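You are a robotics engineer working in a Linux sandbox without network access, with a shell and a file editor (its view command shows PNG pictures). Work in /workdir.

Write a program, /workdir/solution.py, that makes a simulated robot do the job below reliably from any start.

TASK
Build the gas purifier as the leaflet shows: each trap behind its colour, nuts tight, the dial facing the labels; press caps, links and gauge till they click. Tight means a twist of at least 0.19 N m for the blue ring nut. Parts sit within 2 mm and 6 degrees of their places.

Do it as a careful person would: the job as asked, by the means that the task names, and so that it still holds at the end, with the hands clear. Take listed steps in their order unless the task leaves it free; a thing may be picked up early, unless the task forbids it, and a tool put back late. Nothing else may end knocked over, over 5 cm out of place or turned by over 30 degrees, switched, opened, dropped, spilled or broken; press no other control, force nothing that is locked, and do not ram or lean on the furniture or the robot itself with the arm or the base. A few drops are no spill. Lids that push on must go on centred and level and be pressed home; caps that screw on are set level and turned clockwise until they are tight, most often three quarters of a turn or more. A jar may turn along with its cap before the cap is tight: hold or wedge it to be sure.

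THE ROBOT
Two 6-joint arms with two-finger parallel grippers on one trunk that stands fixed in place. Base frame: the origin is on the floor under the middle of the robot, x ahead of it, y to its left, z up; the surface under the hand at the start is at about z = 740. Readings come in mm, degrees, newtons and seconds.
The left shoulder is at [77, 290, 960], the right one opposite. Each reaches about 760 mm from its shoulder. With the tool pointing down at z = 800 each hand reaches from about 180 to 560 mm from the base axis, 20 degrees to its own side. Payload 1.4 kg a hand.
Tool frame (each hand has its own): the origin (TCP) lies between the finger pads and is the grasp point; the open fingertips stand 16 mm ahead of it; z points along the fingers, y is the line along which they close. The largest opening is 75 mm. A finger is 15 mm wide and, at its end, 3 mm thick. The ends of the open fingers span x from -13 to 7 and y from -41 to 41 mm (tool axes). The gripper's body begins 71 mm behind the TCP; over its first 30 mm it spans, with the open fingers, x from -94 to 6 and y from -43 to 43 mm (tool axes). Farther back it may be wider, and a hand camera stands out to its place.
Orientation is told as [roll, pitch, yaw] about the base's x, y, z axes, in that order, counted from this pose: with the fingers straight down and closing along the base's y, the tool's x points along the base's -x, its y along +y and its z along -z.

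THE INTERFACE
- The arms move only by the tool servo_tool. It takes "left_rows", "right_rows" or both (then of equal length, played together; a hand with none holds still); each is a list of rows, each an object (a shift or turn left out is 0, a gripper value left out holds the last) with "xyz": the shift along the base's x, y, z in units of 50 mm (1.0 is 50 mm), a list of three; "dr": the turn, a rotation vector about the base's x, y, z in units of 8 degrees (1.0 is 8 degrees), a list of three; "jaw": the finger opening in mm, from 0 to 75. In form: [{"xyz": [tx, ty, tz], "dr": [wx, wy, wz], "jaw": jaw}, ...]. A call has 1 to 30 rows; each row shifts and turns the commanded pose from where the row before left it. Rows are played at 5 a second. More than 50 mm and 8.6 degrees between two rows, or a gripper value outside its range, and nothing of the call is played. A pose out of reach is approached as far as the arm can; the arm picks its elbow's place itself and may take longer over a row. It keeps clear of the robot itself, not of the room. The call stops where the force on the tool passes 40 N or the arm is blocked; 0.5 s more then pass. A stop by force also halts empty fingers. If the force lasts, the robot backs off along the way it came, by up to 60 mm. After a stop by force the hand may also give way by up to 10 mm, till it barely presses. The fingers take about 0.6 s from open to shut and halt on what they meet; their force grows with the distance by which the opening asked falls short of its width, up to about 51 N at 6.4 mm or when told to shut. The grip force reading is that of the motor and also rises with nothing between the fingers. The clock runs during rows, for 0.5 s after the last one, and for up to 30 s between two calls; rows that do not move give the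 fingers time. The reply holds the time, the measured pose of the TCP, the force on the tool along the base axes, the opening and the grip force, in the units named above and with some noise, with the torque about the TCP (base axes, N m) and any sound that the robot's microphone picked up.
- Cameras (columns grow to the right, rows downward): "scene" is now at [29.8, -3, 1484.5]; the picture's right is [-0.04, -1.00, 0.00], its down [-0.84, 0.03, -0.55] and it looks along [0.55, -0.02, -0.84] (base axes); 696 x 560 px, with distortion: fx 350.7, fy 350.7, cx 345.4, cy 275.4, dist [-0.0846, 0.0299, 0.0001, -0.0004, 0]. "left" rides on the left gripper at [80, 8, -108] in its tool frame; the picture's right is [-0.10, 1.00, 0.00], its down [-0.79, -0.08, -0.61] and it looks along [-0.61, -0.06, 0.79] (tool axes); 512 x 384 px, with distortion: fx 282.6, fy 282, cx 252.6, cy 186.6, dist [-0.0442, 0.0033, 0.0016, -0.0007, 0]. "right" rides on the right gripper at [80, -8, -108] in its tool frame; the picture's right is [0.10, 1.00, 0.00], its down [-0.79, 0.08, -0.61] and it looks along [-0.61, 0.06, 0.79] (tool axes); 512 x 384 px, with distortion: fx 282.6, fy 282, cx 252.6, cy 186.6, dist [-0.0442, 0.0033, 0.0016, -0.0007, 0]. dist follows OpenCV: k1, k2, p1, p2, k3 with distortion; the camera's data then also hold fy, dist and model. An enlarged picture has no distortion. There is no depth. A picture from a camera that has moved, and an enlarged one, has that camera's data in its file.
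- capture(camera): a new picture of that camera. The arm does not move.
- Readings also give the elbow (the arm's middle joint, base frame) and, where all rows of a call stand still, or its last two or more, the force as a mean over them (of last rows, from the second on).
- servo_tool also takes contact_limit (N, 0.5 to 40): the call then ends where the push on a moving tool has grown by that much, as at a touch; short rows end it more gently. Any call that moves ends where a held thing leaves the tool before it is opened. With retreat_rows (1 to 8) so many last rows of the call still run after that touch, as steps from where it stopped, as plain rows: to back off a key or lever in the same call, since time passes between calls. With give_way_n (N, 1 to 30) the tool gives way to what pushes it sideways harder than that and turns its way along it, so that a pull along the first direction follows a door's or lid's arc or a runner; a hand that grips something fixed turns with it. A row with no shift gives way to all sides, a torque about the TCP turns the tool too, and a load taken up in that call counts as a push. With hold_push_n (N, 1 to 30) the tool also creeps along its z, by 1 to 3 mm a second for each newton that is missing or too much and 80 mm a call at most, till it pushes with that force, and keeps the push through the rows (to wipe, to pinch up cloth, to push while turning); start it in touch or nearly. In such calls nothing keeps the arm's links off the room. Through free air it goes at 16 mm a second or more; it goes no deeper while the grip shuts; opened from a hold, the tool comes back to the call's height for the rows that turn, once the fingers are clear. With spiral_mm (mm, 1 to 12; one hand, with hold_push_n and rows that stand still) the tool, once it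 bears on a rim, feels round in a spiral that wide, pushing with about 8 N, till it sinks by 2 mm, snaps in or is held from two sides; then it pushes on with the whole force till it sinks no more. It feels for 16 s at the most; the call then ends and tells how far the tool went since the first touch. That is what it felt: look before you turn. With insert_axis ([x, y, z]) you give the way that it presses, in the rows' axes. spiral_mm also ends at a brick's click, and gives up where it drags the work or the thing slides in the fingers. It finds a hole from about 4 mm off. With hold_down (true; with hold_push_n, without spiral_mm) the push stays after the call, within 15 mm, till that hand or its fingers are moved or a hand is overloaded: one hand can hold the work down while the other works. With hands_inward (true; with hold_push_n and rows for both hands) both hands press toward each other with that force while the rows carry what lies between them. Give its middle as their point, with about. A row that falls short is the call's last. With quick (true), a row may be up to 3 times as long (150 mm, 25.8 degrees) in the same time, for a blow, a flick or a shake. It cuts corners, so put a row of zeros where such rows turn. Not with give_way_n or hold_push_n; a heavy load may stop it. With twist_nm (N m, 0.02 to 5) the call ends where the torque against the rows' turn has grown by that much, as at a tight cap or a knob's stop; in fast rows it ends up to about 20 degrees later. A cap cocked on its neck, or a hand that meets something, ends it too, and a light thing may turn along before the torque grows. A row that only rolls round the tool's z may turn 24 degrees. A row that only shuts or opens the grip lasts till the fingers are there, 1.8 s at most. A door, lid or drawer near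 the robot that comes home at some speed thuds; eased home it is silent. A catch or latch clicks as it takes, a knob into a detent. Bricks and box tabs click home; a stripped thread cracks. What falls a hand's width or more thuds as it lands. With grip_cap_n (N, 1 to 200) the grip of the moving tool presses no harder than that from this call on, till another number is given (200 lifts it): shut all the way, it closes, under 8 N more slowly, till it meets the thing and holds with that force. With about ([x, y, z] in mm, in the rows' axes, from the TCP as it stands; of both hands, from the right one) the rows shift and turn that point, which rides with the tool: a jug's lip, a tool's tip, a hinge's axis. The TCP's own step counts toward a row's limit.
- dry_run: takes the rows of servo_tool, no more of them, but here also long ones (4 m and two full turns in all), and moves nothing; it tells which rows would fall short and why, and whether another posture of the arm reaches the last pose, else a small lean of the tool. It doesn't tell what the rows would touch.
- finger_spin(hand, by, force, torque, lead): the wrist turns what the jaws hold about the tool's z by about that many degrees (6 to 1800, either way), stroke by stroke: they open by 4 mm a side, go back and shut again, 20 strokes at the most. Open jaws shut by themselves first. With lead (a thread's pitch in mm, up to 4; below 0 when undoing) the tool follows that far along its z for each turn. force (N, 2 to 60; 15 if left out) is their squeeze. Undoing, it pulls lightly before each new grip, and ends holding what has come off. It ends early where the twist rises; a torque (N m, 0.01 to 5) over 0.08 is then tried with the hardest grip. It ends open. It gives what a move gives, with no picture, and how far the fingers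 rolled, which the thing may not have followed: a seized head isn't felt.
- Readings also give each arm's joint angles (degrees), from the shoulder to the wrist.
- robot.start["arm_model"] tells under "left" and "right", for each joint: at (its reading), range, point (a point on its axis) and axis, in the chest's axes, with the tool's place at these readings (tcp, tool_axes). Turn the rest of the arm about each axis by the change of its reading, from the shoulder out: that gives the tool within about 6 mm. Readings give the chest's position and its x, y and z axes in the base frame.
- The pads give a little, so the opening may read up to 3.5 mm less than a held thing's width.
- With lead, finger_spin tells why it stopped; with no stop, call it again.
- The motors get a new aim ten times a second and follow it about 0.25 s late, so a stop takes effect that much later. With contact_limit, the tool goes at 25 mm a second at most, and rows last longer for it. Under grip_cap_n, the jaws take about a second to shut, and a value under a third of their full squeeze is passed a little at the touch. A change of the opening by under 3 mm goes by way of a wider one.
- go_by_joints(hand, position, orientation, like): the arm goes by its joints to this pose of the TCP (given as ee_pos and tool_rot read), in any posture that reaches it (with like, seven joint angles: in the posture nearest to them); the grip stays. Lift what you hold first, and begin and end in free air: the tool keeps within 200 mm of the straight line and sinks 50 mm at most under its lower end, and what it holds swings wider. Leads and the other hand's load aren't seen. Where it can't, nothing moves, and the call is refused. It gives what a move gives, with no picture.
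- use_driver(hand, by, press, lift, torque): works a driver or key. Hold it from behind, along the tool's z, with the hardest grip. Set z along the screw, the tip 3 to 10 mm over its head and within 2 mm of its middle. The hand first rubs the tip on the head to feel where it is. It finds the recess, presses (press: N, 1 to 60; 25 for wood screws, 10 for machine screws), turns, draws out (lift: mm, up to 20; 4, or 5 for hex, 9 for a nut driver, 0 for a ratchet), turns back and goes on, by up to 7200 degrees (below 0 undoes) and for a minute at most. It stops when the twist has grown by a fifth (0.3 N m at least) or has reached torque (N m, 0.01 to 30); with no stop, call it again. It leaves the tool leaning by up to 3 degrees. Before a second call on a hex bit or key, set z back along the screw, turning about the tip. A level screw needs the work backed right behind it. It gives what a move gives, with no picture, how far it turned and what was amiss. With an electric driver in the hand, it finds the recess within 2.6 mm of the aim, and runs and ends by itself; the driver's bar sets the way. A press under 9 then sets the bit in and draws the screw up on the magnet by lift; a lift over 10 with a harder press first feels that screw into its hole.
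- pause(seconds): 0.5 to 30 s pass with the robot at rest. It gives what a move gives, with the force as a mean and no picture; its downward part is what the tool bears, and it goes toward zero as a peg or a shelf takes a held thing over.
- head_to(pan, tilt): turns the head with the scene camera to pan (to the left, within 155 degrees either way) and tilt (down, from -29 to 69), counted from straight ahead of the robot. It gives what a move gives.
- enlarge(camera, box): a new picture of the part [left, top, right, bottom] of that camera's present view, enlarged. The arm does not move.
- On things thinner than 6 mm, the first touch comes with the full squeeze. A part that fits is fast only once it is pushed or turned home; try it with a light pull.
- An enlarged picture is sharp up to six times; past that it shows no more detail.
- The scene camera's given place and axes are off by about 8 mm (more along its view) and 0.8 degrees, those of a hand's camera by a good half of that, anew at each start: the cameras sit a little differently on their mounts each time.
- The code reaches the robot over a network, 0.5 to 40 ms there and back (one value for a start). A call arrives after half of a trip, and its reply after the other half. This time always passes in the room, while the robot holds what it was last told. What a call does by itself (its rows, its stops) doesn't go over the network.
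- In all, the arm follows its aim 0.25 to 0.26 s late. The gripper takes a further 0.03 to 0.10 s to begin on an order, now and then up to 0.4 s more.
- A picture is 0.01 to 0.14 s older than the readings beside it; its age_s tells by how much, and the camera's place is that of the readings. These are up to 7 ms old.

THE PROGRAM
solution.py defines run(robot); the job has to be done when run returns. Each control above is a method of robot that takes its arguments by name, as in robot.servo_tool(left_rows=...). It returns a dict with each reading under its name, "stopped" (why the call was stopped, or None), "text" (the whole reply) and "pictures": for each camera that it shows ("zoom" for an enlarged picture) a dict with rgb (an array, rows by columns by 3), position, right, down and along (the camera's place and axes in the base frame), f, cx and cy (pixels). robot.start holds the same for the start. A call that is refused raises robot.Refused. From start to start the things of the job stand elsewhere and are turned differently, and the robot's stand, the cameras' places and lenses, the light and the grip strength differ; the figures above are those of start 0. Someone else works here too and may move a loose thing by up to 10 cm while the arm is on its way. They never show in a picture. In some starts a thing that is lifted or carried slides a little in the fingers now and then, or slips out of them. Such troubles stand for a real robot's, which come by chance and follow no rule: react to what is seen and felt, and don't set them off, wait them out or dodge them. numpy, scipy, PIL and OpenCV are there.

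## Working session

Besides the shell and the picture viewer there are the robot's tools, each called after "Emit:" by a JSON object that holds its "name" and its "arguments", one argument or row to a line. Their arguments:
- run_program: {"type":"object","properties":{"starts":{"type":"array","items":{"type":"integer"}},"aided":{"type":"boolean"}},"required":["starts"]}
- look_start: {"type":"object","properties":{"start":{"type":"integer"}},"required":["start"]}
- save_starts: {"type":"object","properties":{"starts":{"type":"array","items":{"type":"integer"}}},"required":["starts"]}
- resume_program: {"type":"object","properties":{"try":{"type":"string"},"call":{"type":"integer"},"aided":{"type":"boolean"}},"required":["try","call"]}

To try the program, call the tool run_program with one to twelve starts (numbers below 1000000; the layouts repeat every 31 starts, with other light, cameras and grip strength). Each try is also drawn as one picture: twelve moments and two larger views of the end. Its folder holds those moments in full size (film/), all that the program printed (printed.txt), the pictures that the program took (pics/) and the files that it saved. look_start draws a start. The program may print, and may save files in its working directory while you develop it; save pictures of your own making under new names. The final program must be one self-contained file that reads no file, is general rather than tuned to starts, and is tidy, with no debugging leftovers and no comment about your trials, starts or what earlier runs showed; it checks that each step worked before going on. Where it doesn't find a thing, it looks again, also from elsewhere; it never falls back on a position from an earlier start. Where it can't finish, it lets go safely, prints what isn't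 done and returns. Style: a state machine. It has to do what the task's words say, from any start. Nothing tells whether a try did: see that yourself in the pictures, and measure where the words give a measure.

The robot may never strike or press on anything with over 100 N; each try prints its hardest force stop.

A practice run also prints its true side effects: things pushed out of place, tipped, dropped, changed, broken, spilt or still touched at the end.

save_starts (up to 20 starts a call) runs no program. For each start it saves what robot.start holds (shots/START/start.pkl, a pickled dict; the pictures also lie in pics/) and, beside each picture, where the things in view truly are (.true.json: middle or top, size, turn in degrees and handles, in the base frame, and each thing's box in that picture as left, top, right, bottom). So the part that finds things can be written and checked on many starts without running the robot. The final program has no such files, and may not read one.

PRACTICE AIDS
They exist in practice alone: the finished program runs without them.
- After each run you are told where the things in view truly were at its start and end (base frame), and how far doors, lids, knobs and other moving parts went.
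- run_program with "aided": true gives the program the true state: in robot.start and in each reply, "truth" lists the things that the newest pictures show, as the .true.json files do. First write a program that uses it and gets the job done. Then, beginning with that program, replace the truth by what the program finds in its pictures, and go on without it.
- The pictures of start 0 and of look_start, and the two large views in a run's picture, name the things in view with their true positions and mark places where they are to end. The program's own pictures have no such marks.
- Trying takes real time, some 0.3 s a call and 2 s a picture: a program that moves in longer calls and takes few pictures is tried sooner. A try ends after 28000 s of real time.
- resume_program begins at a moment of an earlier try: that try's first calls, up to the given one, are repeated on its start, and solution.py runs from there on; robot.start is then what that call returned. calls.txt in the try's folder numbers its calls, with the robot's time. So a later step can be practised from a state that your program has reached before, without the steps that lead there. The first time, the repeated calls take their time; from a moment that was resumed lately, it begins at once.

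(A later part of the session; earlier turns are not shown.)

```bash
cd /workdir; cat src/45_arm* src/40_kin*
```

```text
# ---------------------------------------------------------------- moving an arm

class Setback(Exception):
    """A step did not work; the state machine looks again and goes on from what it finds."""


class Link:
    """The line to the robot: keeps the newest readings and the sounds heard."""

    def __init__(self, robot):
        self.robot, self.readings, self.sounds = robot, dict(robot.start), []

    def call(self, name, **arguments):
        try:
            reply = getattr(self.robot, name)(**arguments)
        except self.robot.Refused as refusal:
            raise Setback(f"{name} was refused: {refusal}") from None
        self.readings.update(reply)
        self.sounds += [line for line in reply["text"].splitlines() if line.startswith("heard")]
        return reply

    def zoom(self, camera, wide, points, most):
        """An enlarged picture that shows the points; wide tells where they lie in the camera's full view."""
        lens = self.robot.start["pictures"][camera]
        size = np.array(lens["rgb"].shape[1::-1])
        local = carry(inverse(wide), points)
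        flat = np.clip(local[:, :2] / np.maximum(local[:, 2:], 1), -1.3, 1.3)
        r2 = np.sum(flat ** 2, 1, keepdims=True)
        pixels = (lens["cx"], lens["cy"]) + lens["f"] * flat * (1 + lens["dist"][0] * r2 + lens["dist"][1] * r2 ** 2)
        half = size / 2 * np.clip((np.ptp(pixels, axis=0) / size).max(), 1 / most, 1)
        middle = np.clip((pixels.min(0) + pixels.max(0)) / 2, half, size - half)
        box = np.round(np.r_[middle - half, middle + half]).astype(int).tolist()
        return View(self.call("enlarge", camera=camera, box=box)["pictures"]["zoom"])


class Arm:
    """An arm with a running estimate of where its hand and camera truly are, and of its joints' friction."""

    def __init__(self, link, side):
        self.link, self.side, self.sign = link, side, 1 if side == "left" else -1
        self.given_mount = inverse(self.read_pose) @ View(link.robot.start["pictures"][side]).given
        self.aim, self.jaw = None, WIDEST
        self.home = np.radians([62 * self.sign, -12, 0, 80, 0, 0])
        self.forget()

    def forget(self):
        """Goes back to the readings as they are, with their full doubt."""
        self.base, self.offsets, self.mount, self.fixed_at = np.eye(4), np.zeros(6), self.given_mount, self.q
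        self.doubt = np.diag(np.r_[12, 12, 4, np.radians([0.2, 0.2, 1, 1.2, 1.2, 1.2, 3, 3, 3]),
                                   6, 6, 6, np.radians([0.5, 0.5, 0.5])] ** 2)

    def reading(self, name):
        return np.array(self.link.readings[f"{self.side}_{name}"], float)

    @property
    def read_pose(self):
        R = Rotation.from_euler("xyz", self.reading("tool_rot"), degrees=True).as_matrix()
        return pose(R @ FINGERS_DOWN, self.reading("ee_pos"))

    @property
    def q(self):
        return solve(self.sign, self.read_pose)

    @property
    def gap(self):
        return float(self.reading("finger_gap"))

    @property
    def tool(self):
        return self.tool_at(self.q)

    @property
    def root(self):
        return carry(self.base, (60, 300 * self.sign, 960))

    def tool_at(self, q):
        return self.base @ chain(self.sign, q + self.offsets)[2]

    def joints_for(self, T):
        return solve(self.sign, inverse(self.base) @ T) - self.offsets

    def jacobian(self, q, point):
        axes, points, _ = chain(self.sign, q + self.offsets)
        axes, points = axes @ self.base[:3, :3].T, carry(self.base, points)
        return np.c_[np.cross(axes, point - points), axes].T

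    def balls(self, q, gap, held=np.zeros((0, 3))):
        """Balls (x, y, z, radius) round the hand, what it holds, the wrist and the forearm, for many postures."""
        axes, points, T = chain(self.sign, q + self.offsets)
        hand = np.vstack([HAND_BALLS, np.c_[held, np.zeros((len(held), 2))]])
        opened = hand[:, 4:] * (np.asarray(gap)[..., None] / 2 * T[..., :3, 1])[..., None, :]
        side, up = axes[..., 3, :], axes[..., 4, :]
        motor = points[..., 4:5, :] + MOTOR_BALLS[:, :3] @ np.stack([np.cross(side, up), side, up], -2)
        shares = np.array([[0, 0.5, 0.5], [0, 1, 0], [0.2, 0.8, 0], [0.4, 0.6, 0], [0.7, 0.3, 0]])
        centres = np.concatenate([carry_all(T, hand[:, :3]) + opened, motor, shares @ points[..., 2:5, :]], -2)
        return np.insert(carry(self.base, centres), 3, np.r_[hand[:, 3], MOTOR_BALLS[:, 3], 42, 42, 45, 50, 50], -1)

    def screens(self, whole=True):
        """The solids of the hand, and of the whole arm, as they may hide things from a camera."""
        T = self.tool
        bodies = [(FINGERS[side], T @ shift(0, side * self.gap / 2, 0)) for side in FINGERS]
        limbs = Shape()
        if not whole:
            limbs.hulls = BODY.hulls[:1]
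            return bodies + [(limbs, T)]
        axes, points, _ = chain(self.sign, self.q + self.offsets)
        limbs.tube(points[4], points[4] + 95 * axes[4], 38)
        for a, b in zip(points[1:4], points[2:5]):
            limbs.tube(a - 30 * unit(b - a), b + 30 * unit(b - a), 45)
        return bodies + [(BODY, T), (limbs, self.base)]

    # ---- seeing

    def look(self, points=None, most=3.0):
        """A picture of the hand's camera: its full view, or enlarged round the given points."""
        camera = self.tool @ self.mount
        if points is None:
            points, most = carry(camera, [EZ]), 1
        view = self.link.zoom(self.side, camera, points, most)
        view.pose, view.screens = camera, self.screens(whole=False)
        return view

    def absorb(self, rates, view, points, tangents, least):
        """Fits edges of known place and corrects the estimate; rates tells how it moves the camera."""
        expected = rates @ self.doubt @ rates.T + np.linalg.inv(belief(0.1, 0.03))
        prior = np.linalg.inv(expected)
        fit = seek([(view, points, tangents)], view.eye, prior)
        if fit.score < least or fit.count < 60:
            return False
        gain = self.doubt @ rates.T @ prior
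        self.doubt = self.doubt - gain @ (expected - np.linalg.inv(fit.information)) @ gain.T
        return gain, inverse(fit.motion) @ view.pose

    def correct(self, step):
        self.base = screw(step[:6], self.root) @ self.base
        self.offsets = self.offsets + step[6:12]
        self.mount = screw(step[12:], self.mount[:3, 3]) @ self.mount

    def find_fingers(self):
        """Learns how the camera sits on the hand from where it sees the fingers."""
        view = self.look()
        view.pose = self.mount
        points = np.vstack([FINGERS[side].points + side * self.gap / 2 * EY for side in FINGERS])
        tangents = np.vstack([finger.tangents for finger in FINGERS.values()])
        seen = view.shows(points)
        found = self.absorb(np.eye(18)[12:], view, points[seen], tangents[seen], 0.4)
        if found:
            self.correct(found[0] @ screw_of(found[1] @ inverse(self.mount), view.eye))
        return bool(found)

    def fix(self, landmarks, others=(), least=0.33):
        """Learns where the hand truly is from a picture of landmarks; returns that picture or None."""
        q, view = self.q, self.look()
        drift = np.r_[0.7, 0.7, 0.7, np.radians([0, 0, 0, 0.2, 0.08, 0.08, 0.2, 0.2, 0.2]), np.zeros(6)]
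        self.doubt = self.doubt + np.diag(drift ** 2) * np.clip(norm(q - self.fixed_at) / (40 * DEG), 0.15, 1)
        self.fixed_at = q
        rates = np.c_[np.eye(6), self.jacobian(q, view.eye), np.kron(np.eye(2), self.tool[:3, :3])]
        rates[:3, 3:6] = np.cross(np.eye(3), view.eye - self.root).T
        found = self.absorb(rates, view, *visible_edges(view, landmarks, others), least)
        if not found:
            return None
        for _ in range(3):
            self.correct(found[0] @ screw_of(found[1] @ inverse(view.pose), view.eye))
            view.pose = self.tool @ self.mount
        view.screens = self.screens(whole=False)
        return view

    # ---- moving

    def take_aim(self):
        """Sets the commanded pose to where the hand is, so that it is known again."""
        self.aim = self.read_pose
        with suppress(Setback):
            self.link.call("go_by_joints", hand=self.side, position=self.reading("ee_pos").tolist(),
                           orientation=self.reading("tool_rot").tolist())

    def play(self, commands, jaw=None, rest=0, **options):
        """Sends joint commands as rows, then sets the opening and waits so many rows."""
        rows = []
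        for T in chain(self.sign, np.clip(commands, LOWEST - DEG, HIGHEST))[2] if len(commands) else ():
            step = screw_of(T @ inverse(self.aim), self.aim[:3, 3]) / np.repeat([50, 8 * DEG], 3)
            count = int(max(norm(step[:3]), norm(step[3:])) / 0.98) + 1
            rows += [{"xyz": (step[:3] / count).tolist(), "dr": (step[3:] / count).tolist()}] * count
            self.aim = T
        if jaw is not None:
            self.jaw = float(np.clip(jaw, 0, WIDEST))
            rows.append({"jaw": self.jaw})
        rows += [{}] * rest
        for first in range(0, len(rows), 30):
            reply = self.link.call("servo_tool", **{f"{self.side}_rows": rows[first:first + 30]}, **options)
            if reply["stopped"] or "out of reach" in reply["text"]:
                self.aim = None
                raise Setback(reply["stopped"] or "a pose is out of reach")

    def expect(self, q):
        """Makes sure that the big joints have got to their angles: what holds the arm back shows in no force."""
        if np.abs(self.q - q)[:3].max() > 2.5 * DEG:
            self.play((), rest=1)
        if np.abs(self.q - q)[:3].max() > 2.5 * DEG:
            raise Setback(f"the {self.side} arm is held back")

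    def follow(self, path, loads=None, jaw=None, rest=0):
        """Moves through joint angles, one set a row, leading each joint by its friction and its load."""
        if self.aim is None:
            self.take_aim()
        previous = self.q
        lag = solve(self.sign, self.aim) - previous
        lead = np.clip(lag, -FRICTION, FRICTION)
        strain, commands = lag - lead, []
        for i, q in enumerate(path):
            lead = np.clip(lead + 3 * (q - previous), -FRICTION, FRICTION)
            share = min((i + 1) / min(len(path), 4), 1)
            commands.append(q + lead + (1 - share) * strain + share * (0 if loads is None else loads[i]))
            previous = q
        self.play(np.array(commands), jaw, rest)

    def line(self, T, speed, begin=None):
        """Joint angles along the straight way to a tool pose, at about so many mm a row."""
        begin = self.tool if begin is None else begin
        step = screw_of(T @ inverse(begin), begin[:3, 3])
        count = int(max(norm(step[:3]), 250 * norm(step[3:])) / speed) + 1
        shares = np.arange(1, count + 1) / count
        if speed > 8:
            shares = np.r_[shares[:-1], 1 - 0.3 / count, 1]
        return self.joints_for(np.array([screw(share * step, begin[:3, 3]) @ begin for share in shares]))

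    def glide(self, T, speed=15.0, **how):
        """Moves the tool straight to a pose."""
        path = self.line(T, speed)
        if leeway(path).min() < min(leeway(self.q), 0) - 1.5 * DEG:
            raise Setback("the straight way is out of reach")
        self.follow(path, **how)
        self.expect(path[-1])

    def sweep(self, corners, pace=1.0):
        """Moves through joint angles at travelling speed, easing in and out."""
        corners = np.vstack([self.q, corners])
        fine = np.vstack([np.linspace(a, b, 12, endpoint=False) for a, b in zip(corners, corners[1:])] + [corners[-1]])
        T = self.tool_at(fine)
        rows = np.maximum(norm(np.diff(T[:, :3, 3], axis=0), axis=1) / 46,
                          norm(np.diff(T[:, :3, :3], axis=0), axis=(1, 2)) / np.sqrt(2) / (7.2 * DEG)) / pace
        along = np.r_[0, np.cumsum(rows + 1e-9)]
        count = int(along[-1] + 3)
        speed = np.minimum(np.minimum(np.arange(count) + 0.7, np.arange(count)[::-1] + 0.5) / 2, 1)
        stations = np.cumsum(speed) / speed.sum() * along[-1]
        self.follow(np.array([np.interp(stations, along, joint) for joint in fine.T]).T)
        self.expect(corners[-1])

    def travel(self, room, goal, held=np.zeros((0, 3))):
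        """Goes to joint angles over the lowest way that keeps clear of the room."""
        begin = self.q
        ends = self.tool_at(np.array([begin, goal]))[:, :3, 3]
        ways = []
        for level, inward in product(TABLE + np.array([0, 80, 120, 160, 200, 250, 300]), (0, 70)):
            corners = [raised(q, level - p[2], inward) if level > p[2] else q for q, p in zip((begin, goal), ends)]
            way = np.vstack([np.linspace(a, b, n) for a, b, n in zip([begin] + corners, corners + [goal], (8, 30, 8))])
            free = clearance(self.balls(way, self.gap, held), room.floors + room.solids)
            free -= 10 * np.maximum(min(*leeway(way[[0, -1]]), DEG) - leeway(way), 0) / DEG
            away = norm(self.tool_at(way)[:, None, :2, 3] - ends[:, :2], axis=2)
            lack = np.max(np.minimum((free[[0, -1]] - 3 + 0.2 * away).min(1), 22) - free)
            ways.append((max(lack, 0) + 0.002 * level, free.min() - min(free[0], free[-1], 0), corners))
            if lack <= 0:
                break
        _, spare, corners = min(ways, key=lambda way: way[0])
        if spare < -4:
            raise Setback("no free way for the arm")
        self.sweep(corners + [goal])

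    def above(self, T, height):
        """Joint angles for a tool pose that is raised by a height, or for the nearest that the arm can take."""
        q = self.joints_for(shift(0, 0, height) @ T)
        return q if leeway(q) > DEG else np.clip(raised(self.joints_for(T), height), LOWEST + DEG, HIGHEST - DEG)

    def rise(self, height, ahead=0.0):
        """Goes straight up, or up and away from the trunk."""
        T, shares = self.tool, np.linspace(0, 1, int(max(height, ahead) / 10) + 2)[1:]
        self.follow([self.above(shift(share * ahead, 0, 0) @ T, share * height) for share in shares])

    def park(self, room):
        if norm(self.q - self.home) > 8 * DEG:
            self.travel(room, self.home)

    def run_up(self, T, deeper=0.0, force=0.0, point=(0, 0, 0)):
        """Backs off upward and comes down to a pose, always alike, so that what it misses by repeats."""
        q = self.joints_for(T)
        up = self.joints_for(shift(0, 0, 10) @ T) - q
        sense = np.r_[1, np.sign(up[1:4]), -1, 1]
        back = sense * np.maximum(1.7 * np.abs(up), RUN_UP)
        depths = np.linspace(-10, deeper, int(3.5 + deeper / 3.3) + 1)
        down = self.joints_for(np.array([shift(0, 0, -depth) @ T for depth in depths]))
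        way = np.vstack([q + [up + 2 * sense * FRICTION, back + sense * FRICTION, back + sense * FRICTION,
                              (back + up) / 2], down])
        if force:
            way = np.vstack([way, down[-1] + np.outer((0.5, 1), self.loads(down[-1:], -force * EZ, point))])
        self.play(way - sense * FRICTION, rest=1)

    def loads(self, path, force, point):
        """Joint leads that make a point in the tool's frame push with a force."""
        return [self.jacobian(q, carry(self.tool_at(q), point))[:3].T @ force / STIFFNESS for q in path]

    def open(self, gap):
        self.play((), gap, rest=1)

    def shut(self):
        """Shuts the fingers softly, then hard; the joints' lead is taken off first, lest the hand creep on."""
        self.play([self.q], 0, rest=2, grip_cap_n=10)
        self.play((), 0, rest=1, grip_cap_n=200)

    def lower(self):
        """Goes down till the hand or its load touches something."""
        self.aim = None
        self.link.call("servo_tool", **{f"{self.side}_rows": [{"xyz": [0, 0, -0.2]}] * 30}, contact_limit=6)

    def relax(self):
        """Takes all push and twist off the hand where it stands."""
        self.follow([self.q] * 3)


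# ---------------------------------------------------------------- the arms' kinematics and the hand's form

TABLE = 740.0
UPPER_ARM, FOREARM, CRANK = 264.0, np.hypot(245, 60), np.arctan2(245, 60)
WRIST, HAND, HAND_OFFSET = 74.0, 166.3, 44.0
LOWEST = np.radians([-130, -85, -60, -88, -88, -118])
HIGHEST = np.radians([130, 115, 84, 88, 88, 118])
STIFFNESS = 1000.0 * np.array([80, 80, 80, 10, 10, 10])
FRICTION = np.radians([0.25, 0.75, 0.45, 0.35, 0.3, 0.3])
RUN_UP = np.radians([1.1, 1.8, 1.5, 1.6, 2.2, 1.6])
FINGERS_DOWN = np.diag([-1.0, 1, -1])
TIP, PALM, WIDEST = 16.3, -62.5, 75.0
TRUNK_EDGE = np.array([163.0, 0, 850])
GUARDED = np.array([(98, 0, -107, 12), (-47, -16, -72, 63), (-47, 16, -72, 63), (0, 0, 0, 43), (-44, 0, -166, 36)])


def chain(sign, q):
    """Axes of the six joints, points on them and the tool's pose, for one or many sets of angles."""
    a = np.moveaxis(np.asarray(q, float), -1, 0)[..., None]
    out, side = np.cos(a[0]) * EX + np.sin(a[0]) * EY, np.cos(a[0]) * EY - np.sin(a[0]) * EX

    def leaning(angle):
        return np.sin(angle) * out + np.cos(angle) * EZ

    root = np.array([60, 300 * sign, 960]) + 0 * out
    shoulder = root + 20 * out
    elbow = shoulder + UPPER_ARM * leaning(a[1])
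    wrist = elbow + FOREARM * leaning(a[1] + a[2] + CRANK)
    up, ahead = leaning(a[1] + a[2] + a[3]), leaning(a[1] + a[2] + a[3] + np.pi / 2)
    knuckle = wrist + WRIST * ahead
    z, across = np.cos(a[4]) * ahead + np.sin(a[4]) * side, np.cos(a[4]) * side - np.sin(a[4]) * ahead
    x, y = np.sin(a[5]) * across - np.cos(a[5]) * up, np.cos(a[5]) * across + np.sin(a[5]) * up
    T = np.zeros(out.shape[:-1] + (4, 4))
    T[..., :3, :], T[..., 3, 3] = np.stack([x, y, z, knuckle + HAND * z + HAND_OFFSET * x], -1), 1
    return (np.stack([EZ + 0 * out, side, side, side, up, z], -2),
            np.stack([root, shoulder, elbow, wrist, knuckle, knuckle], -2), T)


def fold(out, up):
    """Shoulder and elbow angles that bring the wrist so far out and up, or as near as they can."""
    bend = np.arccos(np.clip((out ** 2 + up ** 2 - UPPER_ARM ** 2 - FOREARM ** 2) / (2 * UPPER_ARM * FOREARM), -1, 1))
    return np.arctan2(out, up) - np.arctan2(FOREARM * np.sin(bend), UPPER_ARM + FOREARM * np.cos(bend)), bend - CRANK


def solve(sign, T):
    """Joint angles for one or many tool poses; a pose out of reach gets angles beyond the limits."""
    x, y, z, tcp = np.moveaxis(T[..., :3, :], (-1, -2), (0, 1))
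    knuckle = tcp - HAND * z - HAND_OFFSET * x
    dx, dy, dz = knuckle[0] - 60, knuckle[1] - 300 * sign, knuckle[2] - 960
    base = np.arctan2(dy, dx)
    x_side, y_side, z_side = (np.cos(base) * v[1] - np.sin(base) * v[0] for v in (x, y, z))
    pitch = np.arctan2(-z[2], np.cos(base) * z[0] + np.sin(base) * z[1])
    shoulder, elbow = fold(np.hypot(dx, dy) - 20 - WRIST * np.cos(pitch), dz + WRIST * np.sin(pitch))
    return np.stack([base, shoulder, elbow, pitch - shoulder - elbow, np.arcsin(np.clip(z_side, -1, 1)),
                     np.arctan2(x_side, y_side)], -1)


def leeway(q):
    """The angle by which the joints stay within their limits and the hand clear of the upper arm and the trunk."""
    folding = (69 + 12 * (1 - np.cos(q[..., 5]))) * DEG - q[..., 2] - 0.42 * q[..., 3]
    ahead, _, above = np.moveaxis(carry_all(chain(1, q)[2], GUARDED[:, :3]) - TRUNK_EDGE, -1, 0)
    trunk = (off_corner(ahead, above) - GUARDED[:, 3]).min(-1) * DEG / 2
    return np.min([np.minimum(q - LOWEST, HIGHEST - q).min(-1), folding, trunk], 0)


def raised(q, height, inward=0.0):
    """Joint angles with the wrist higher up and drawn in, and the hand turned as little as can be."""
    out = UPPER_ARM * np.sin(q[1]) + FOREARM * np.sin(q[1] + q[2] + CRANK) - inward
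    up = UPPER_ARM * np.cos(q[1]) + FOREARM * np.cos(q[1] + q[2] + CRANK) + height
    shoulder, elbow = fold(np.clip(out, 130, np.sqrt(max(508 ** 2 - up ** 2, 130 ** 2))), up)
    wrist = np.clip(q[1] + q[2] + q[3] - shoulder - elbow, LOWEST[3] + 2 * DEG, HIGHEST[3] - 2 * DEG)
    return np.array([q[0], shoulder, elbow, wrist, q[4], q[5]])


def leaning_hand(azimuth, pitch, roll=0.0):
    """The tool's axes when it points down, leaning by pitch toward the azimuth."""
    return spin(EZ, azimuth) @ spin(EY, -pitch) @ spin(EZ, roll) @ pose(FINGERS_DOWN)


FINGER_SECTIONS = np.array([(TIP, -5, 3), (12, -8, 3.7), (6, -13, 4.8), (-2, -19, 6.2), (-11, -24, 8), (-23, -32, 13),
                            (-35, -40, 18), (-48, -51, 24), (PALM, -60, 26)])
CAMERA_BOX = carry(shift(85, 0, -114) @ spin(EY, -37.7 * DEG), block((-21, -22, -12), (21, 22, 12)))


def finger_shape(side):
    """A finger whose pad lies in the tool's plane y = 0."""
    shape = Shape()
    mirror = np.array([1, side, 1])
    for a, b, step in (((7, 2.86, 15.5), (7, 7.67, -10.85), 1.5), ((7, 7.67, -10.85), (7, 22.9, -47), 1.5),
                       ((-5.7, 0.1, 15), (-18.1, 0.1, 0), 1.5), ((-18.1, 0.1, 0), (-34.6, 0.1, -27), 1.5),
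                       ((6, 0.3, TIP), (-1, 0.3, TIP), 0.7), ((7, 0.9, TIP), (7, 2.1, TIP), 0.2)):
        shape.line(mirror * a, mirror * b, step)
    if side > 0:
        shape.line((7, 6, -60.3), (7, 23, -60.3), 1.5)
    for sections in (FINGER_SECTIONS[[0, 3, 4]], FINGER_SECTIONS[[4, 7, 8]]):
        shape.hull(mirror * [(x, y, z) for z, back, thick in sections for x in (back, 7) for y in (0, thick)])
    return shape


def body_shape():
    shape = Shape()
    shape.hull(block((-94, -48, -100), (7, 48, -60)))
    shape.hull(CAMERA_BOX)
    shape.tube((-44, 0, -100), (-44, 0, -200), 36)
    shape.tube((85, 0, -130), (-20, 0, -125), 20)
    return shape


def hand_balls():
    """Balls that outline the hand with a margin: x, y, z, radius, and the side of the finger that carries each."""
    balls = [(x, side * y, z, 0, side) for side in (-1, 1) for z, back, thick in FINGER_SECTIONS
             for x in np.linspace(back, 7, 3 if z > -10 else 4) for y in (0, thick)]
    balls += [(x, y, PALM, 0, 0) for x in (7, -12, -30, -50, -70) for y in np.linspace(-45, 45, 7)]
    balls += [(-80, y, -70, 14, 0) for y in (-30, 0, 30)]
    balls += [(x, y, -88, 20, 0) for x in (-12, -44, -74) for y in (-26, 26)]
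    balls += [(-44, 0, z, 38, 0) for z in (-115, -145, -175)]
    balls += [(x, 0, -130, 20, 0) for x in (10, 40, 70)]
    balls += [(*(a + b) / 2, 2, 0) for i, a in enumerate(CAMERA_BOX) for b in CAMERA_BOX[i:] if norm(a - b) < 52]
    balls = np.unique(np.round(balls, 2), axis=0)
    balls[:, 3] += 0.03 * norm(balls[:, :3] - (0, 0, TIP), axis=1)
    return balls


MOTOR_BALLS = np.array([(21 * np.cos(a), 21 * np.sin(a), 76, 20) for a in np.arange(6) * np.pi / 3] + [(0, 0, 50, 40)])
FINGERS = {side: finger_shape(side) for side in (-1, 1)}
BODY = body_shape()
HAND_BALLS = hand_balls()
```

```bash
cd /workdir; cat src/50_things* src/60_scene*
```

```text
# ---------------------------------------------------------------- the things of the job

SOCKETS = [(x, 26.0) for x in (-84.0, 0.0, 84.0)]
PORTS = [(x, -30.0) for x in (-108.0, -59.0, -25.0, 25.0, 59.0)]
KNOB = (108.0, -30.0)
HOLDERS = [(87.6, y) for y in (83.2, 49.2, 9.3, -24.7, -80.2)]
POSTS = [(-71.5, y) for y in (-76.0, 0.0, 76.0)]
PLATE_TOP, RIM, BOARD_TOP, SEAL_POST = 20.0, 35.0, 8.0, 15.0


def drum(radius, z0, z1, at=np.eye(4)):
    """A solid to keep clear of: its pose, the half sides of its core, its rounding and its half height."""
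    return at @ shift(0, 0, (z0 + z1) / 2), 0.0, 0.0, radius, (z1 - z0) / 2


def slab(half_x, half_y, z0, z1, at=np.eye(4)):
    return at @ shift(0, 0, (z0 + z1) / 2), half_x, half_y, 0.0, (z1 - z0) / 2


def pinch(point, pad, pitch, closing=np.eye(4)):
    """The tool's pose on a thing: the pad's point lies on its point, and the hand leans about the closing line."""
    return shift(point) @ closing @ leaning_hand(0, pitch) @ shift(-np.asarray(pad, float))


class Kind:
    """A kind of thing: how it looks and may rest, the room it takes, and its grasps (pose, width, cost)."""

    def __init__(self, name, colour, shape, solids, grasps=(), symmetry=36, rests=()):
        self.name, self.colour, self.shape, self.solids = name, colour, shape, solids
        self.grasps, self.widths, self.costs = (np.array([grasp[i] for grasp in grasps]) for i in range(3))
        self.turns = np.array([spin(EZ, 2 * np.pi * i / symmetry) for i in range(symmetry)])
        self.round = symmetry > 2
        self.rests = [np.eye(4)] + [spin(axis, angle * DEG) for axis, angle in rests]
        self.steady = self.rests[:3] if self.round else self.rests[1:4]
        skin = np.vstack([shape.outline(1e4 * axis)[0] for axis in np.eye(3)])
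        self.corners = skin[ConvexHull(skin, qhull_options="QJ").vertices]
        self.middle = self.corners[:, 2].max() / 2 * EZ
        self.radius = norm(self.corners - self.middle, axis=1).max()

    def postures(self, step):
        """The ways it may rest on a level floor, turned in steps of about so many mm at its ends."""
        found = []
        for rest in self.rests:
            span = 2 * np.pi / (len(self.turns) if abs(rest[2, 2]) > 0.99 else 1)
            count = 1 if span < 1 else int(span * self.radius / step) + 1
            found += [spin(EZ, span * i / count) @ rest for i in range(count)]
        return found

    def tilts(self):
        """Turns about its middle by up to 26 degrees, in steps of a few mm at its ends."""
        step = (4.3 if self.round else 5.2) / self.radius
        ticks = step * np.arange(-6, 7)
        vectors = np.stack(np.meshgrid(ticks, ticks, [0.0] if self.round else ticks), -1).reshape(-1, 3)
        return [about(self.middle, turn(vector)) for vector in vectors if norm(vector) < 26 * DEG]


class Thing:
    def __init__(self, kind, T, merit=0.0):
        self.kind, self.pose, self.merit, self.examined = kind, T, merit, False

    @property
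    def upright(self):
        return self.pose[2, 2] > np.cos(3 * DEG)

    @property
    def likelihood(self):
        """Things mostly stand upright, less often lie, and seldom lean far."""
        lean = min(angle_between(self.pose[2, :3], (rest @ T)[2, :3]) for rest in self.kind.rests for T in self.kind.turns)
        return (1.0 if self.pose[2, 2] > 0.9 else 0.87) - 0.06 * (lean > 3 * DEG) - 0.3 * lean ** 2

    @property
    def body(self):
        return self.kind.shape, self.pose

    @property
    def solids(self):
        return [(self.pose @ at, *size) for at, *size in self.kind.solids]

    @property
    def middle(self):
        return carry(self.pose, self.kind.middle)

    @property
    def corners(self):
        return carry(self.pose, self.kind.corners)


PITCHES = np.radians([-135, -112, -90, -70, -58, -48, -38, -28, -15,
                      0, 8, 16, 24, 31, 38, 44, 48.5, 54, 62, 72, 90, 110, 132])


def rim_grasps(width, middle, rise, depths):
    """Grasps across a flat round thing, nearer to the face that the hand comes from; a flat hand reaches deeper."""
    return [(pinch((middle + rise * np.sign(np.cos(pitch).round(3))) * EZ,
                   (1 + 3 * np.sin(2 * pitch), 0, np.interp(abs(np.sin(pitch)), (0.68, 0.8), depths)), pitch), width, 0.0)
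            for pitch in PITCHES]


def tube_grasps(width):
    places = [(45 + 28 * np.cos(pitch), pitch, 0.0) for pitch in PITCHES] + [(79, pitch * DEG, 1.0) for pitch in (62, 70, 74)]
    return [(pinch(z * EZ, (-1, 0, 3 + 5 * abs(np.sin(pitch))), pitch), width, cost) for z, pitch, cost in places]


def tip_grasps(width, lowest):
    """Grasps with the very ends of the fingers, which come down to a height on the thing."""
    grasps = []
    for pitch in PITCHES[np.abs(PITCHES) < 55 * DEG]:
        T = pinch((0, 0, 0), (1 + 3.5 * np.sin(pitch), 0, 13), pitch)
        grasps.append((shift(0, 0, lowest - carry(T, [(7, 0, TIP), (-4, 0, TIP)])[:, 2].min()) @ T, width, 0.5 * (pitch < 0)))
    return grasps


def plate_kind():
    shape = Shape()
    shape.loop(rectangle(0, 0, 133.5, 66.6, PLATE_TOP), 8)
    shape.hull(block((-133.5, -66.6, 0), (133.5, 66.6, PLATE_TOP)))
    for x, y in SOCKETS:
        shape.turned([(21.65, RIM), (18.85, RIM), (21.65, PLATE_TOP), (18.8, 27.8), (3.4, 37.8)],
                     [(21.65, PLATE_TOP, RIM), (4, 28, 37)],
                     [(21.55, 18.9, 27, RIM), (21.55, 0, PLATE_TOP, 27.8), (4, 0, 27.8, 37)], shift(x, y, 0))
        shape.loop(rectangle(x, -56, 32, 6.9, PLATE_TOP), 4)
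    for x, y in PORTS:
        shape.turned([(7.1, 32), (4.4, 32), (7.1, PLATE_TOP)], [(7.1, PLATE_TOP, 32)], [(7.1, 0, PLATE_TOP, 32)],
                     shift(x, y, 0))
    shape.turned([(13, 44.4)], [], [(13.5, 0, 32, 43.9), (9, 0, PLATE_TOP, 32)], shift(*KNOB, 0))
    shape.paint("red", [(8, 44.4)], shift(*KNOB, 0))
    for corner in rectangle(0, 0, 124.9, 58, 0):
        shape.ring(3, PLATE_TOP, shift(corner))
    solids = [slab(135, 68, 0, PLATE_TOP), slab(151, 9, 0, 19, shift(0, -30, 0)), drum(17, 20, 49, shift(*KNOB, 0))]
    solids += [drum(7, 20, 32, shift(*port, 0)) for port in PORTS] + [drum(21.6, 20, RIM, shift(*at, 0)) for at in SOCKETS]
    return Kind("plate", "red", shape, solids, symmetry=1)


def board_kind(posts, holders):
    shape = Shape().paint("light", [(60, BOARD_TOP), (105, BOARD_TOP)])
    for corners in rectangle(0, 0, 124.3, 114.3, BOARD_TOP), rectangle(0, 0, 124.3, 114.3, 0):
        shape.loop(corners, 7)
    shape.loop(rectangle(-116.6, 0, 5.8, 45, BOARD_TOP), 4)
    shape.hull(block((-124.3, -114.3, 0), (124.3, 114.3, BOARD_TOP)))
    for x, y in holders:
        shape.turned([(7, 20), (3.5, 20), (7, BOARD_TOP)], [(7, BOARD_TOP, 20)], [(7, 0, BOARD_TOP, 20)], shift(x, y, 0))
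    return Kind("board", "light", shape, [slab(125, 115, 0, BOARD_TOP)]
                + [drum(10, BOARD_TOP, SEAL_POST, shift(x, y, 0)) for x, y in posts]
                + [drum(7, BOARD_TOP, 20, shift(x, y, 0)) for x, y in holders], symmetry=1)


def add_fitting(shape, at, across, top):
    """A pin below a hexagon."""
    shape.turned([(2.7, 0)], [(3, 1, 10)], [(3, 0, 0.8, 10), (2.7, 0, 0, 1)], at)
    a = np.radians(np.arange(30, 390, 60))
    low, high = (carry(at, np.c_[across * np.cos(a), across * np.sin(a), z + 0 * a]) for z in (10, top))
    shape.loop(low, 2)
    shape.loop(high, 2)
    shape.hull(np.vstack([low, high]))
    for p, q in zip(low, high):
        shape.line(p, q, 1.7)


def link_kind():
    shape = Shape()
    a = np.radians(np.arange(0, 91, 15))
    for side in (-1, 1):
        add_fitting(shape, shift(17 * side, 0, 0), 6.45, 20.8)
        way = np.vstack([(17, 0, 20.8), np.c_[8 + 9 * np.cos(a), 0 * a, 28 + 9 * np.sin(a)], (0, 0, 37)]) * (side, 1, 1)
        for p, q in zip(way, way[1:]):
            shape.flank(p, q, 3.07, 1.2)
            shape.tube(p, q, 2.95)
            shape.paint("copper", [(2.9, 0)], pose(swing(EZ, q - p), (p + q) / 2))
    grasps = [(pinch((0, 0, 18), (1 - 2.5 * np.sin(2 * pitch), 0, 12.5), pitch, spin(EZ, np.pi / 2)), 45, 0.3)
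              for pitch in PITCHES]
    grasps += [(pinch((0, 0, 37), (0.5, 0, 11), pitch, spin(EX, lean)), 6, 0.3 * pitch ** 2)
               for pitch in np.radians([-30, -15, 0, 15, 30, 45]) for lean in np.radians([-30, -20, -10, 0, 10, 20, 30])]
    return Kind("link", "copper", shape, [slab(22.6, 6.4, 0, 21), slab(20, 3, 21, 40)], grasps, 2, [(EX, 95)])


def gauge_kind():
    shape = Shape()
    add_fitting(shape, np.eye(4), 7.45, 23)
    case = shift(0, 0, 42) @ spin(EX, np.pi / 2)
    shape.turned([(18.45, -10.9), (20, 8), (20, 12), (17.9, 12)], [(19.8, -9.4, 8)],
                 [(18.45, 0, -10.9, 8), (19.8, 0, -9.4, 12)], case)
    shape.paint("black", [(12, -10.9), (19.8, -4)], case).paint("pale", [(9, 12), (13, 12)], case)
    shape.paint("copper", [(7, 14)])
    ways = [(np.eye(4), 23, 6)] + [(spin(EY, lean * DEG) @ spin(EZ, np.pi / 2), 40, 0) for lean in (-30, -15, 0, 15, 30)]
    grasps = [(pinch((0, 0, 42 + rise * np.cos(pitch)), (0, 0, 9), pitch, spin(EZ, half) @ closing), width, 0.0)
              for closing, width, rise in ways for half in (0, np.pi) for pitch in PITCHES]
    return Kind("gauge", "black", shape, [drum(7.4, 0, 24), drum(20, -11, 12, case)], grasps, 1,
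                [(EX, -90), (EY, 65), (EY, -65), (EX, 90)])


def trap_kind(colour):
    shape = Shape().turned([(4.3, 0), (18, 0), (18, 3), (15, 3), (14.75, 7.3), (14.95, 82.1), (14.95, 87.9), (13, 90)],
                           [(14.7, 8, 82), (14.95, 82, 88)],
                           [(18, 0, 0, 3), (14.7, 0, 0, 88), (14.95, 0, 82.1, 87.9), (13, 0, 80, 90)])
    shape.paint(colour, [(14.7, z) for z in (20, 35, 50, 65)]).paint("pale", [(8, 90), (17, 3)])
    return Kind(f"{colour} trap", colour, shape, [drum(18, 0, 3), drum(15, 0, 90)], tube_grasps(30),
                rests=[(EY, 92), (EY, 180)])


def sleeve_kind():
    shape = Shape(clear=True).turned([(20.35, 0.1), (20.35, 2.4), (17.4, 89.8), (15.55, 89.8), (15.55, 0)], [], [])
    shape.paint("clear", [(9, z) for z in (6, 25, 45, 65, 84)]).flank(4 * EZ, 90 * EZ, 17.66, 1.1)
    return Kind("sleeve", "clear", shape, [drum(20.5, 0, 3), drum(18, 0, 90)], tube_grasps(36),
                rests=[(EY, 92), (EY, 180)])


def seal_kind():
    shape = Shape().turned([(18, 4.2), (18, 0.8), (5.3, 5), (4.5, 4.2), (4.5, 0.8)], [(18, 0.8, 4.2)],
                           [(18, 4.5, 0.8, 4.2), (17.2, 5.3, 0, 5)])
    return Kind("seal", "red", shape.paint("red", [(9, 5), (14, 5)]), [drum(18, 0, 5)], tip_grasps(36, 2.8),
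                rests=[(EY, 90)])


def nut_kind():
    shape = Shape().turned([(28.2, 0.5), (28.2, 16.4), (27.05, 18), (18.5, 18), (18.5, 14), (22.5, 0)], [(28.25, 1, 16)],
                           [(28.1, 22.5, 0, 16.4), (27, 18.5, 14, 18)])
    return Kind("nut", "blue", shape.paint("blue", [(23, 18), (25.5, 0), (28.1, 9)]), [drum(28.3, 0, 18)],
                rim_grasps(56, 9, 3, (11, 8)), rests=[(EY, 90), (EY, 180)])


def cap_kind():
    shape = Shape().turned([(21.4, 0.2), (21.4, 11.4), (20, 13), (18.2, 0)], [(21.33, 1, 11)],
                           [(21.4, 18.2, 0, 11.4), (20, 0, 9, 13)])
    return Kind("cap", "black", shape.paint("black", [(8, 13), (16, 13), (21.4, 6), (8, 9)]), [drum(21.5, 0, 13)],
                rim_grasps(43, 6.5, 1.5, (12, 12)), rests=[(EY, 90), (EY, 180)])


PLATE, SEAL, SLEEVE, NUT, CAP = plate_kind(), seal_kind(), sleeve_kind(), nut_kind(), cap_kind()
LINK, GAUGE = link_kind(), gauge_kind()
TRAPS = [trap_kind(colour) for colour in ("orange", "green", "black")]
BOARDS = board_kind(POSTS, []), board_kind([], HOLDERS)
SOCKET = Kind("socket", "grey", Shape().turned([(21.6, 20), (21.6, RIM)], [], []), [drum(21.6, 20, RIM)],
              tip_grasps(43, 24))


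# ---------------------------------------------------------------- finding the things

STOCK = {SEAL: 3, **{trap: 1 for trap in TRAPS}, SLEEVE: 3, NUT: 3, CAP: 3, LINK: 2, GAUGE: 1}
CELL, REACH, SHARP_FOCUS = 3.0, 880.0, 1300.0


def best_of(things, count=1):
    return sorted(things, key=lambda thing: -thing.merit)[:count]


def grid(reach, step, rise=0.0):
    ticks = [step * np.arange(-(size // step), size // step + 1) for size in (reach, reach, rise)]
    return np.stack(np.meshgrid(*ticks), -1).reshape(-1, 3)


def top_down(view, mask, low, high, z, cell):
    """A mask of the view as seen from straight above a level: rows along x, columns along y."""
    xs, ys = (np.arange(low[i], high[i], cell) for i in range(2))
    points = np.stack(np.meshgrid(xs, ys, [z], indexing="ij"), -1)[:, :, 0]
    return cv2.remap(np.uint8(255) * (mask > 0), view.project(points).astype(np.float32), None, cv2.INTER_NEAREST)


def cover(mask, view, points, value, width=0):
    """Fills the outline of the points in a mask of the view."""
    if (carry(inverse(view.pose), points)[:, 2] > 20).all():
        hull = cv2.convexHull(view.project(points).astype(np.int32))
        cv2.fillConvexPoly(mask, hull, value)
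        cv2.polylines(mask, [hull], True, value, max(width, 1))


def paint_share(view, thing, screens):
    """The share of a thing's visible surface that has its colour, less that of the colour all round it."""
    shares = []
    for colour, points in thing.kind.shape.paints.items():
        points = carry(thing.pose, points)
        points = points[view.shows(points)]
        for shape, T in [thing.body, *screens, *view.screens]:
            points = points[~shape.hides(carry(inverse(T), points), carry(inverse(T), view.eye))]
        cols, rows = view.project(points).round().astype(int).T
        shares += [view.colours[colour][rows, cols]] * bool(len(points))
    if not shares:
        return 0.5
    share = np.average([np.mean(seen) for seen in shares], weights=[min(len(seen), 8) for seen in shares])
    hull = cv2.convexHull(view.project(thing.corners + 4 * unit(thing.corners - thing.middle)).astype(np.float32))[:, 0]
    halo = view.eye + view.rays(np.vstack([np.linspace(a, b, int(norm(b - a) / 2) + 1, endpoint=False)
                                           for a, b in zip(hull, np.roll(hull, 1, 0))]))
    cols, rows = view.project(halo[view.shows(halo)]).round().astype(int).T
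    spill = 1.5 * view.colours[thing.kind.colour][rows, cols] + 4 * (thing.kind is GAUGE) * view.colours["copper"][rows, cols]
    return share * (1 - (not thing.kind.shape.clear) * spill.sum() / len(halo))


class Scene:
    """Where the table, the plate, the boards and the parts are, as far as the cameras have shown it."""

    def __init__(self, link):
        self.link = link
        self.head, self.view, self.earlier, self.correction = None, None, None, np.eye(4)
        self.outline, self.low, self.high = np.zeros((4, 3)), np.zeros(2), np.zeros(2)
        self.plate, self.boards, self.furniture = None, [], []
        self.loose, self.held, self.fitted = [], [], []

    def things(self, *without):
        return [thing for thing in [self.plate, *self.boards, *self.loose, *self.fitted] if thing and thing not in without]
< truncated lines 301-379 >
...       """The best fitting things of a kind near spots of the first view."""
        view, postures = views[0], kind.postures(7)
        anchor, reach = kind.middle, 40 if kind is SLEEVE else 0.6 * kind.radius
        if kind is PLATE:
            anchor, reach = np.array([*KNOB, 44]), 8
        if kind in BOARDS:
            postures, reach = [spin(EZ, angle * DEG) for angle in np.arange(-4.5, 5, 1.5)], 60
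        crowds = []
        for spot in spots:
            poses = []
            for T in postures:
                height = carry(T, anchor)[2] - (kind in STOCK) * carry(T, kind.corners)[:, 2].min()
                floor = self.floor(view.on_level([spot], TABLE + 4 + height))[0]
                poses.append(shift(view.on_level(spot, floor + height) - carry(T, anchor)) @ T)
            crowd = self.guesses(views, kind, poses, grid(reach, 2.5))
            many = 3 if kind in (LINK, GAUGE) else 1
            crowds.append(crowd[:5 * many] + [thing for thing in crowd[5 * many:] if thing.upright][:many])
        crowds = sorted(crowds, key=lambda crowd: -crowd[0].merit)[:count]
        crowds = [[thing for thing in crowd if thing.merit >= 0.65 * abs(crowd[0].merit)] for crowd in crowds]
        return [best for crowd in crowds
                for best in best_of([self.match(views, thing) for thing in crowd])]

    def leaning(self, views, thing):
        """The thing, or one that fits clearly better because it leans on something."""
        kind, tried = thing.kind, [copy(thing)]
        shifts = grid(7.5, 2.5, 12.5 * (len(views) > 1))
        ray = thing.middle - views[0].eye
        shifts[:, :2] += shifts[:, 2:] * ray[:2] / ray[2]
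        flip = about(kind.middle, turn(np.pi * (EY if kind.round else EZ)))
        for base in [thing.pose, thing.pose @ flip][:1 if kind in (SEAL, LINK) else 2]:
            tried += self.guesses(views, kind, [base @ tilt for tilt in kind.tilts()], shifts)[:3]
        return best_of([self.match(views, other, 10) for other in tried] + [thing])[0]

    # ---- searching a picture

    def spots(self, view, mask, size, count):
        """The places where a mask is densest over the table, on the scale of so many mm."""
        above = top_down(view, mask, self.low, (REACH, self.high[1]), TABLE, CELL)
        top = np.zeros_like(above)
        feet = [rectangle(*T[:2, 3], half_x, half_y, TABLE) for T, half_x, half_y, *_ in self.furniture]
        for corners in [self.outline] + feet:
            cells = ((corners[:, :2] - self.low) / CELL)[:, ::-1].astype(np.int32)
            cv2.fillConvexPoly(top, cells, 255 * (corners is self.outline))
        above &= cv2.erode(top, np.ones((7, 7)), borderValue=0)
        above = cv2.GaussianBlur(above.astype(np.float32), (0, 0), size / CELL, borderType=cv2.BORDER_CONSTANT)
        rows, cols = np.nonzero((above == cv2.dilate(above, np.ones((9, 9)))) & (above > 8))
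        order = np.argsort(-above[rows, cols])[:count]
        return view.project(np.c_[self.low + CELL * np.c_[rows, cols][order], np.full(len(order), TABLE)])

    def unexplained(self, view, changed):
        """The part of a picture that shows no known thing, nor the edge of a board or of the table."""
        free = np.full(view.rgb.shape[:2], 255, np.uint8)
        width = int(3 * view.f / (view.eye[2] - TABLE))

        def trace(points, tangents, thickness):
            ends = np.stack([view.project(points + side * 3 * tangents) for side in (-1, 1)], 1)
            cv2.polylines(free, ends.astype(np.int32), False, 0, thickness)

        rim = Shape()
        rim.loop(self.outline, 6)
        trace(*visible_edges(view, [(rim, np.eye(4))]), 3 * width)
        for board in self.boards:
            trace(*visible_edges(view, [board.body]), width)
            cover(free, view, carry(board.pose, rectangle(-117, 0, 6, 45, BOARD_TOP)), 0, width)
        for T, half_x, half_y, rounding, half_z in self.furniture + self.plate.solids:
            size = np.array([half_x + rounding, half_y + rounding, half_z])
            cover(free, view, carry(T, block(-size, size)), 0, width)
        free |= changed
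        pixels = np.argwhere(free[4::8, 4::8])[:, ::-1] * 8 + 4
        for shape, T in view.screens:
            ends = carry(inverse(T), view.eye + 2000 * view.rays(pixels))
            for col, row in pixels[shape.hides(ends, carry(inverse(T), view.eye), 2)]:
                free[row - 4:row + 4, col - 4:col + 4] = 0
        for thing in self.loose + self.fitted:
            if thing.kind.shape.clear:
                trace(*visible_edges(view, [thing.body]), width)
            else:
                cover(free, view, thing.corners, 0, width)
        return free

    def plausible(self, thing):
        """Whether a thing would be over the table and not inside another."""
        core = np.c_[carry(thing.pose, np.outer((0.4, 1, 1.6), thing.kind.middle)), np.full(3, 0.2 * thing.kind.middle[2])]
        return self.inside_table(thing.middle) > -5 and clearance(core, self.room(thing, *self.boards).solids) > -1

    def search(self, whole, changed=0):
        """Adds the parts that a picture shows and that are not known yet, the plainest ones first."""
        for least in (0.42, 0.3, 0.18):
            if not self.missing():
                break
            view, found = whole.only(self.unexplained(whole, changed)), []
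            for kind in self.missing():
                spots = self.spots(view, view.colours[kind.colour] * view.free, 8, 2 * STOCK[kind] + 6)
                if kind.shape.clear:
                    edgy = cv2.resize(cv2.inRange(norm(view.field, axis=2), 0.12, 9), view.size)
                    grey = (view.colours["clear"] > view.colours["black"]) * view.free
                    for board in self.boards:
                        cover(grey, view, board.corners, 0)
                    spots = np.vstack([self.spots(view, edgy, 14, 26), self.spots(view, grey, 14, 8)])
                found += self.recognise([view], kind, spots, STOCK[kind] + (7 if kind.shape.clear else 2))
            found = [self.leaning([view], thing) if 0.6 * least < thing.merit < 0.55 and not thing.kind.shape.clear
                     else thing for thing in found]
            for thing in best_of(found, len(found)):
                if thing.merit > least and thing.kind in self.missing() and self.plausible(thing):
                    self.loose.append(thing)

    def find_table(self, view):
        low, cell = np.array([60.0, -900]), 2.0
        above = top_down(view, view.colours["table"], low, (1300, 900), TABLE, cell)
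        above = cv2.morphologyEx(above, cv2.MORPH_OPEN, np.ones((8, 8)))
        _, labels, stats, _ = cv2.connectedComponentsWithStats(cv2.morphologyEx(above, cv2.MORPH_CLOSE, np.ones((31, 31))))
        if len(stats) < 2:
            raise Setback("no table in view")
        cells = np.argwhere(labels == 1 + stats[1:, cv2.CC_STAT_AREA].argmax())
        corners = low + cell * cv2.boxPoints(cv2.minAreaRect(cells))
        self.outline = np.c_[corners, np.full(4, TABLE)]
        self.low, self.high = corners.min(0), corners.max(0)

    def find_furniture(self, view):
        """Fences off the big things that stand at the back of the table, from their feet on."""
        cell, strip = 4.0, 8
        other = 255 - top_down(view, view.colours["table"], self.low, self.high, TABLE, cell)
        for thing in self.things():
            outline = view.on_level(view.project(thing.corners), TABLE)[:, :2]
            hull = cv2.convexHull(((outline - self.low) / cell)[:, ::-1].astype(np.int32))
            cv2.fillConvexPoly(other, hull, 0)
        other = cv2.morphologyEx(cv2.medianBlur(other, 13), cv2.MORPH_OPEN, np.ones((21, 21)), borderValue=0)
        self.furniture = []
        for first in range(0, other.shape[1], strip):
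            rows = np.flatnonzero(other[:, first:first + strip].any(1))
            if len(rows):
                x, y = self.low + cell * np.array([rows[0], first + strip / 2])
                self.furniture.append(slab(200, cell * strip / 2, TABLE, TABLE + 300, shift(x + 198, y, 0)))

    def find_plate(self, view):
        """The plate's pose, found from its red knob."""
        bare = copy(self)
        bare.plate, bare.boards, bare.fitted = None, [], []
        for plate in best_of(bare.recognise([view], PLATE, self.spots(view, view.colours["red"], 6, 8), 2)):
            if plate.merit > 0.22:
                return plate.pose
        raise Setback("the plate is not in view")

    def follow_plate(self, view):
        """How the plate has moved, with all that is built on it."""
        built, pivot = self.landmarks(*self.loose, *self.boards), self.plate.middle
        for mm, angles, least in (5, [0], 0.54), (40, range(-60, 61, 3), 0.33):
            fits = []
            for turning in [about(pivot, turn(angle * DEG * EZ)) for angle in angles]:
                edges = visible_edges(view, [(shape, turning @ T) for shape, T in built])
                fit = seek([(view, *edges)], pivot, belief((mm, mm, 0.001), (0.001, 0.001, 1.5)), 2)
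                fits.append((fit.score, fit.motion @ turning))
            self.plate.merit, motion = max(fits, key=lambda fit: fit[0])
            if self.plate.merit > least:
                return motion
        return self.find_plate(view) @ inverse(self.plate.pose)

    def find_boards(self, view):
        light = view.colours["light"].astype(np.uint8)
        cover(light, view, self.plate.corners, 0)
        found = [self.recognise([view], kind, self.spots(view, light, 60, 5), 4) for kind in BOARDS]
        pairs = [[a, b] for a in found[0] for b in found[1] if norm(a.middle - b.middle) > 225]
        self.boards = max(pairs, key=lambda pair: pair[0].merit + pair[1].merit, default=[])

    def level(self, view):
        """Corrects the head camera's height and tilt, so that the plate and the boards lie flat on the table."""
        information, pull = belief((0.01, 0.01, 12), (1, 1, 0.001)), np.zeros(6)
        for thing in self.things():
            fit = align([(view, *visible_edges(view, [thing.body]))], thing.middle, belief(20, 2), widths=(4, 2, 1, 1))
            weight = np.linalg.inv(np.linalg.inv(fit.information)[2:5, 2:5] + np.diag([0.7, 0.1 * DEG, 0.1 * DEG]) ** 2)
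            rates = np.eye(6)
            rates[:3, 3:] = np.cross(np.eye(3), thing.middle - view.eye).T
            information += rates[2:5].T @ weight @ rates[2:5]
            pull -= rates[2:5].T @ weight @ screw_of(fit.motion, thing.middle)[2:5]
            thing.pose = fit.motion @ thing.pose
        motion = screw(np.linalg.solve(information, pull), view.eye)
        for thing in self.things():
            T = motion @ thing.pose
            thing.pose = shift(*T[:2, 3], TABLE) @ spin(EZ, heading(T[:, 0]))
        view.pose, self.correction = motion @ view.pose, motion @ self.correction

    # ---- the head camera

    def photograph(self, screens=()):
        """Takes a sharp picture of the table, put together from enlarged parts."""
        head, scale = self.head, SHARP_FOCUS / self.head.f
        area = head.project(block((*self.low, TABLE), (REACH, self.high[1], TABLE + 70))).clip(0, head.size - 1)
        first, span = area.min(0), np.ptp(area, axis=0)
        counts = np.ceil(span * scale / (0.85 * head.size))
        middles = first + span * (np.argwhere(np.ones(counts.astype(int))) + 0.5) / counts
        tiles = [self.link.zoom("scene", head.pose, [head.eye + 100 * ray], scale) for ray in head.rays(middles)]
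        width, height = (span * scale).astype(int) // 2 * 2
        right, down, along, position = head.given[:3].T
        cx, cy = (head.centre - first) * scale
        self.view = view = View(dict(rgb=np.zeros((height, width, 3), np.uint8), f=SHARP_FOCUS, cx=cx, cy=cy,
                                     right=right, down=down, along=along, position=position))
        for tile in [head] + tiles:
            warp = view.lens @ view.given[:3, :3].T @ tile.given[:3, :3] @ np.linalg.inv(tile.lens)
            cv2.warpPerspective(tile.rgb, warp, (width, height), view.rgb, cv2.INTER_CUBIC, cv2.BORDER_TRANSPARENT)
        view.pose, view.screens = head.pose, list(screens)
        return view

    def survey(self):
        """Finds the table and all that is big on it."""
        self.link.call("head_to", pan=0, tilt=58)
        self.head, self.correction = self.link.zoom("scene", np.eye(4), [EZ], 1), np.eye(4)
        self.plate, self.boards, self.furniture = None, [], []
        self.find_table(self.head)
        view = self.photograph()
        self.plate = Thing(PLATE, self.find_plate(view))
        self.level(view)
        self.find_boards(view)
        self.level(view)
        self.head.pose = self.correction @ self.head.given
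        self.find_table(self.head)
        self.find_furniture(self.head)

    def update(self, screens):
        """Looks whether all is still where it was, and searches for what is not."""
        view = self.photograph(screens)
        motion = self.follow_plate(view)
        for thing in [self.plate, *self.fitted]:
            thing.pose = motion @ thing.pose
        if min((self.match([view], board).merit for board in self.boards), default=0) < 0.15:
            self.boards = []
            self.find_boards(view)
        self.loose = [thing for thing in self.loose if self.still_there(view, thing)]
        small = cv2.blur(view.rgb, (5, 5))[::2, ::2]
        changed = cv2.absdiff(small, small if self.earlier is None else self.earlier).max(2) > 14
        changed = cv2.morphologyEx(np.uint8(255) * changed, cv2.MORPH_OPEN, np.ones((3, 3)))
        self.search(view, cv2.resize(cv2.dilate(changed, np.ones((11, 11))), view.size, interpolation=cv2.INTER_NEAREST))
        if self.earlier is None or not self.missing():
            self.earlier = small.copy()

    def still_there(self, view, thing):
        """Checks a loose thing against a new picture and follows a small move; a hidden one counts as there."""
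        seen = [len(visible_edges(view, [thing.body], screens)[0]) for screens in (self.screens(view, thing), ())]
        if seen[0] < max(0.4 * seen[1], 40):
            return True
        before, pixel = thing.pose, view.project(thing.middle)
        self.match([view], thing)
        if norm(view.project(thing.middle) - pixel) < 2 and not thing.upright:
            thing.pose = before
        return thing.merit > 0.2

    # ---- a hand's camera

    def reconsider(self, view, thing):
        """Settles how a thing lies, from the head's picture and a hand's together."""
        views = [self.view, view]
        self.loose.remove(thing)
        found = self.recognise(views, thing.kind, [self.view.project(thing.middle)], 1) + [self.match(views, copy(thing))]
        best = self.leaning(views, best_of(found)[0])
        self.loose.append(thing)
        thing.pose = min((best.pose @ T for T in thing.kind.turns), key=lambda T: norm(T[:3, :3] - thing.pose[:3, :3]))
        thing.merit = best.merit
```

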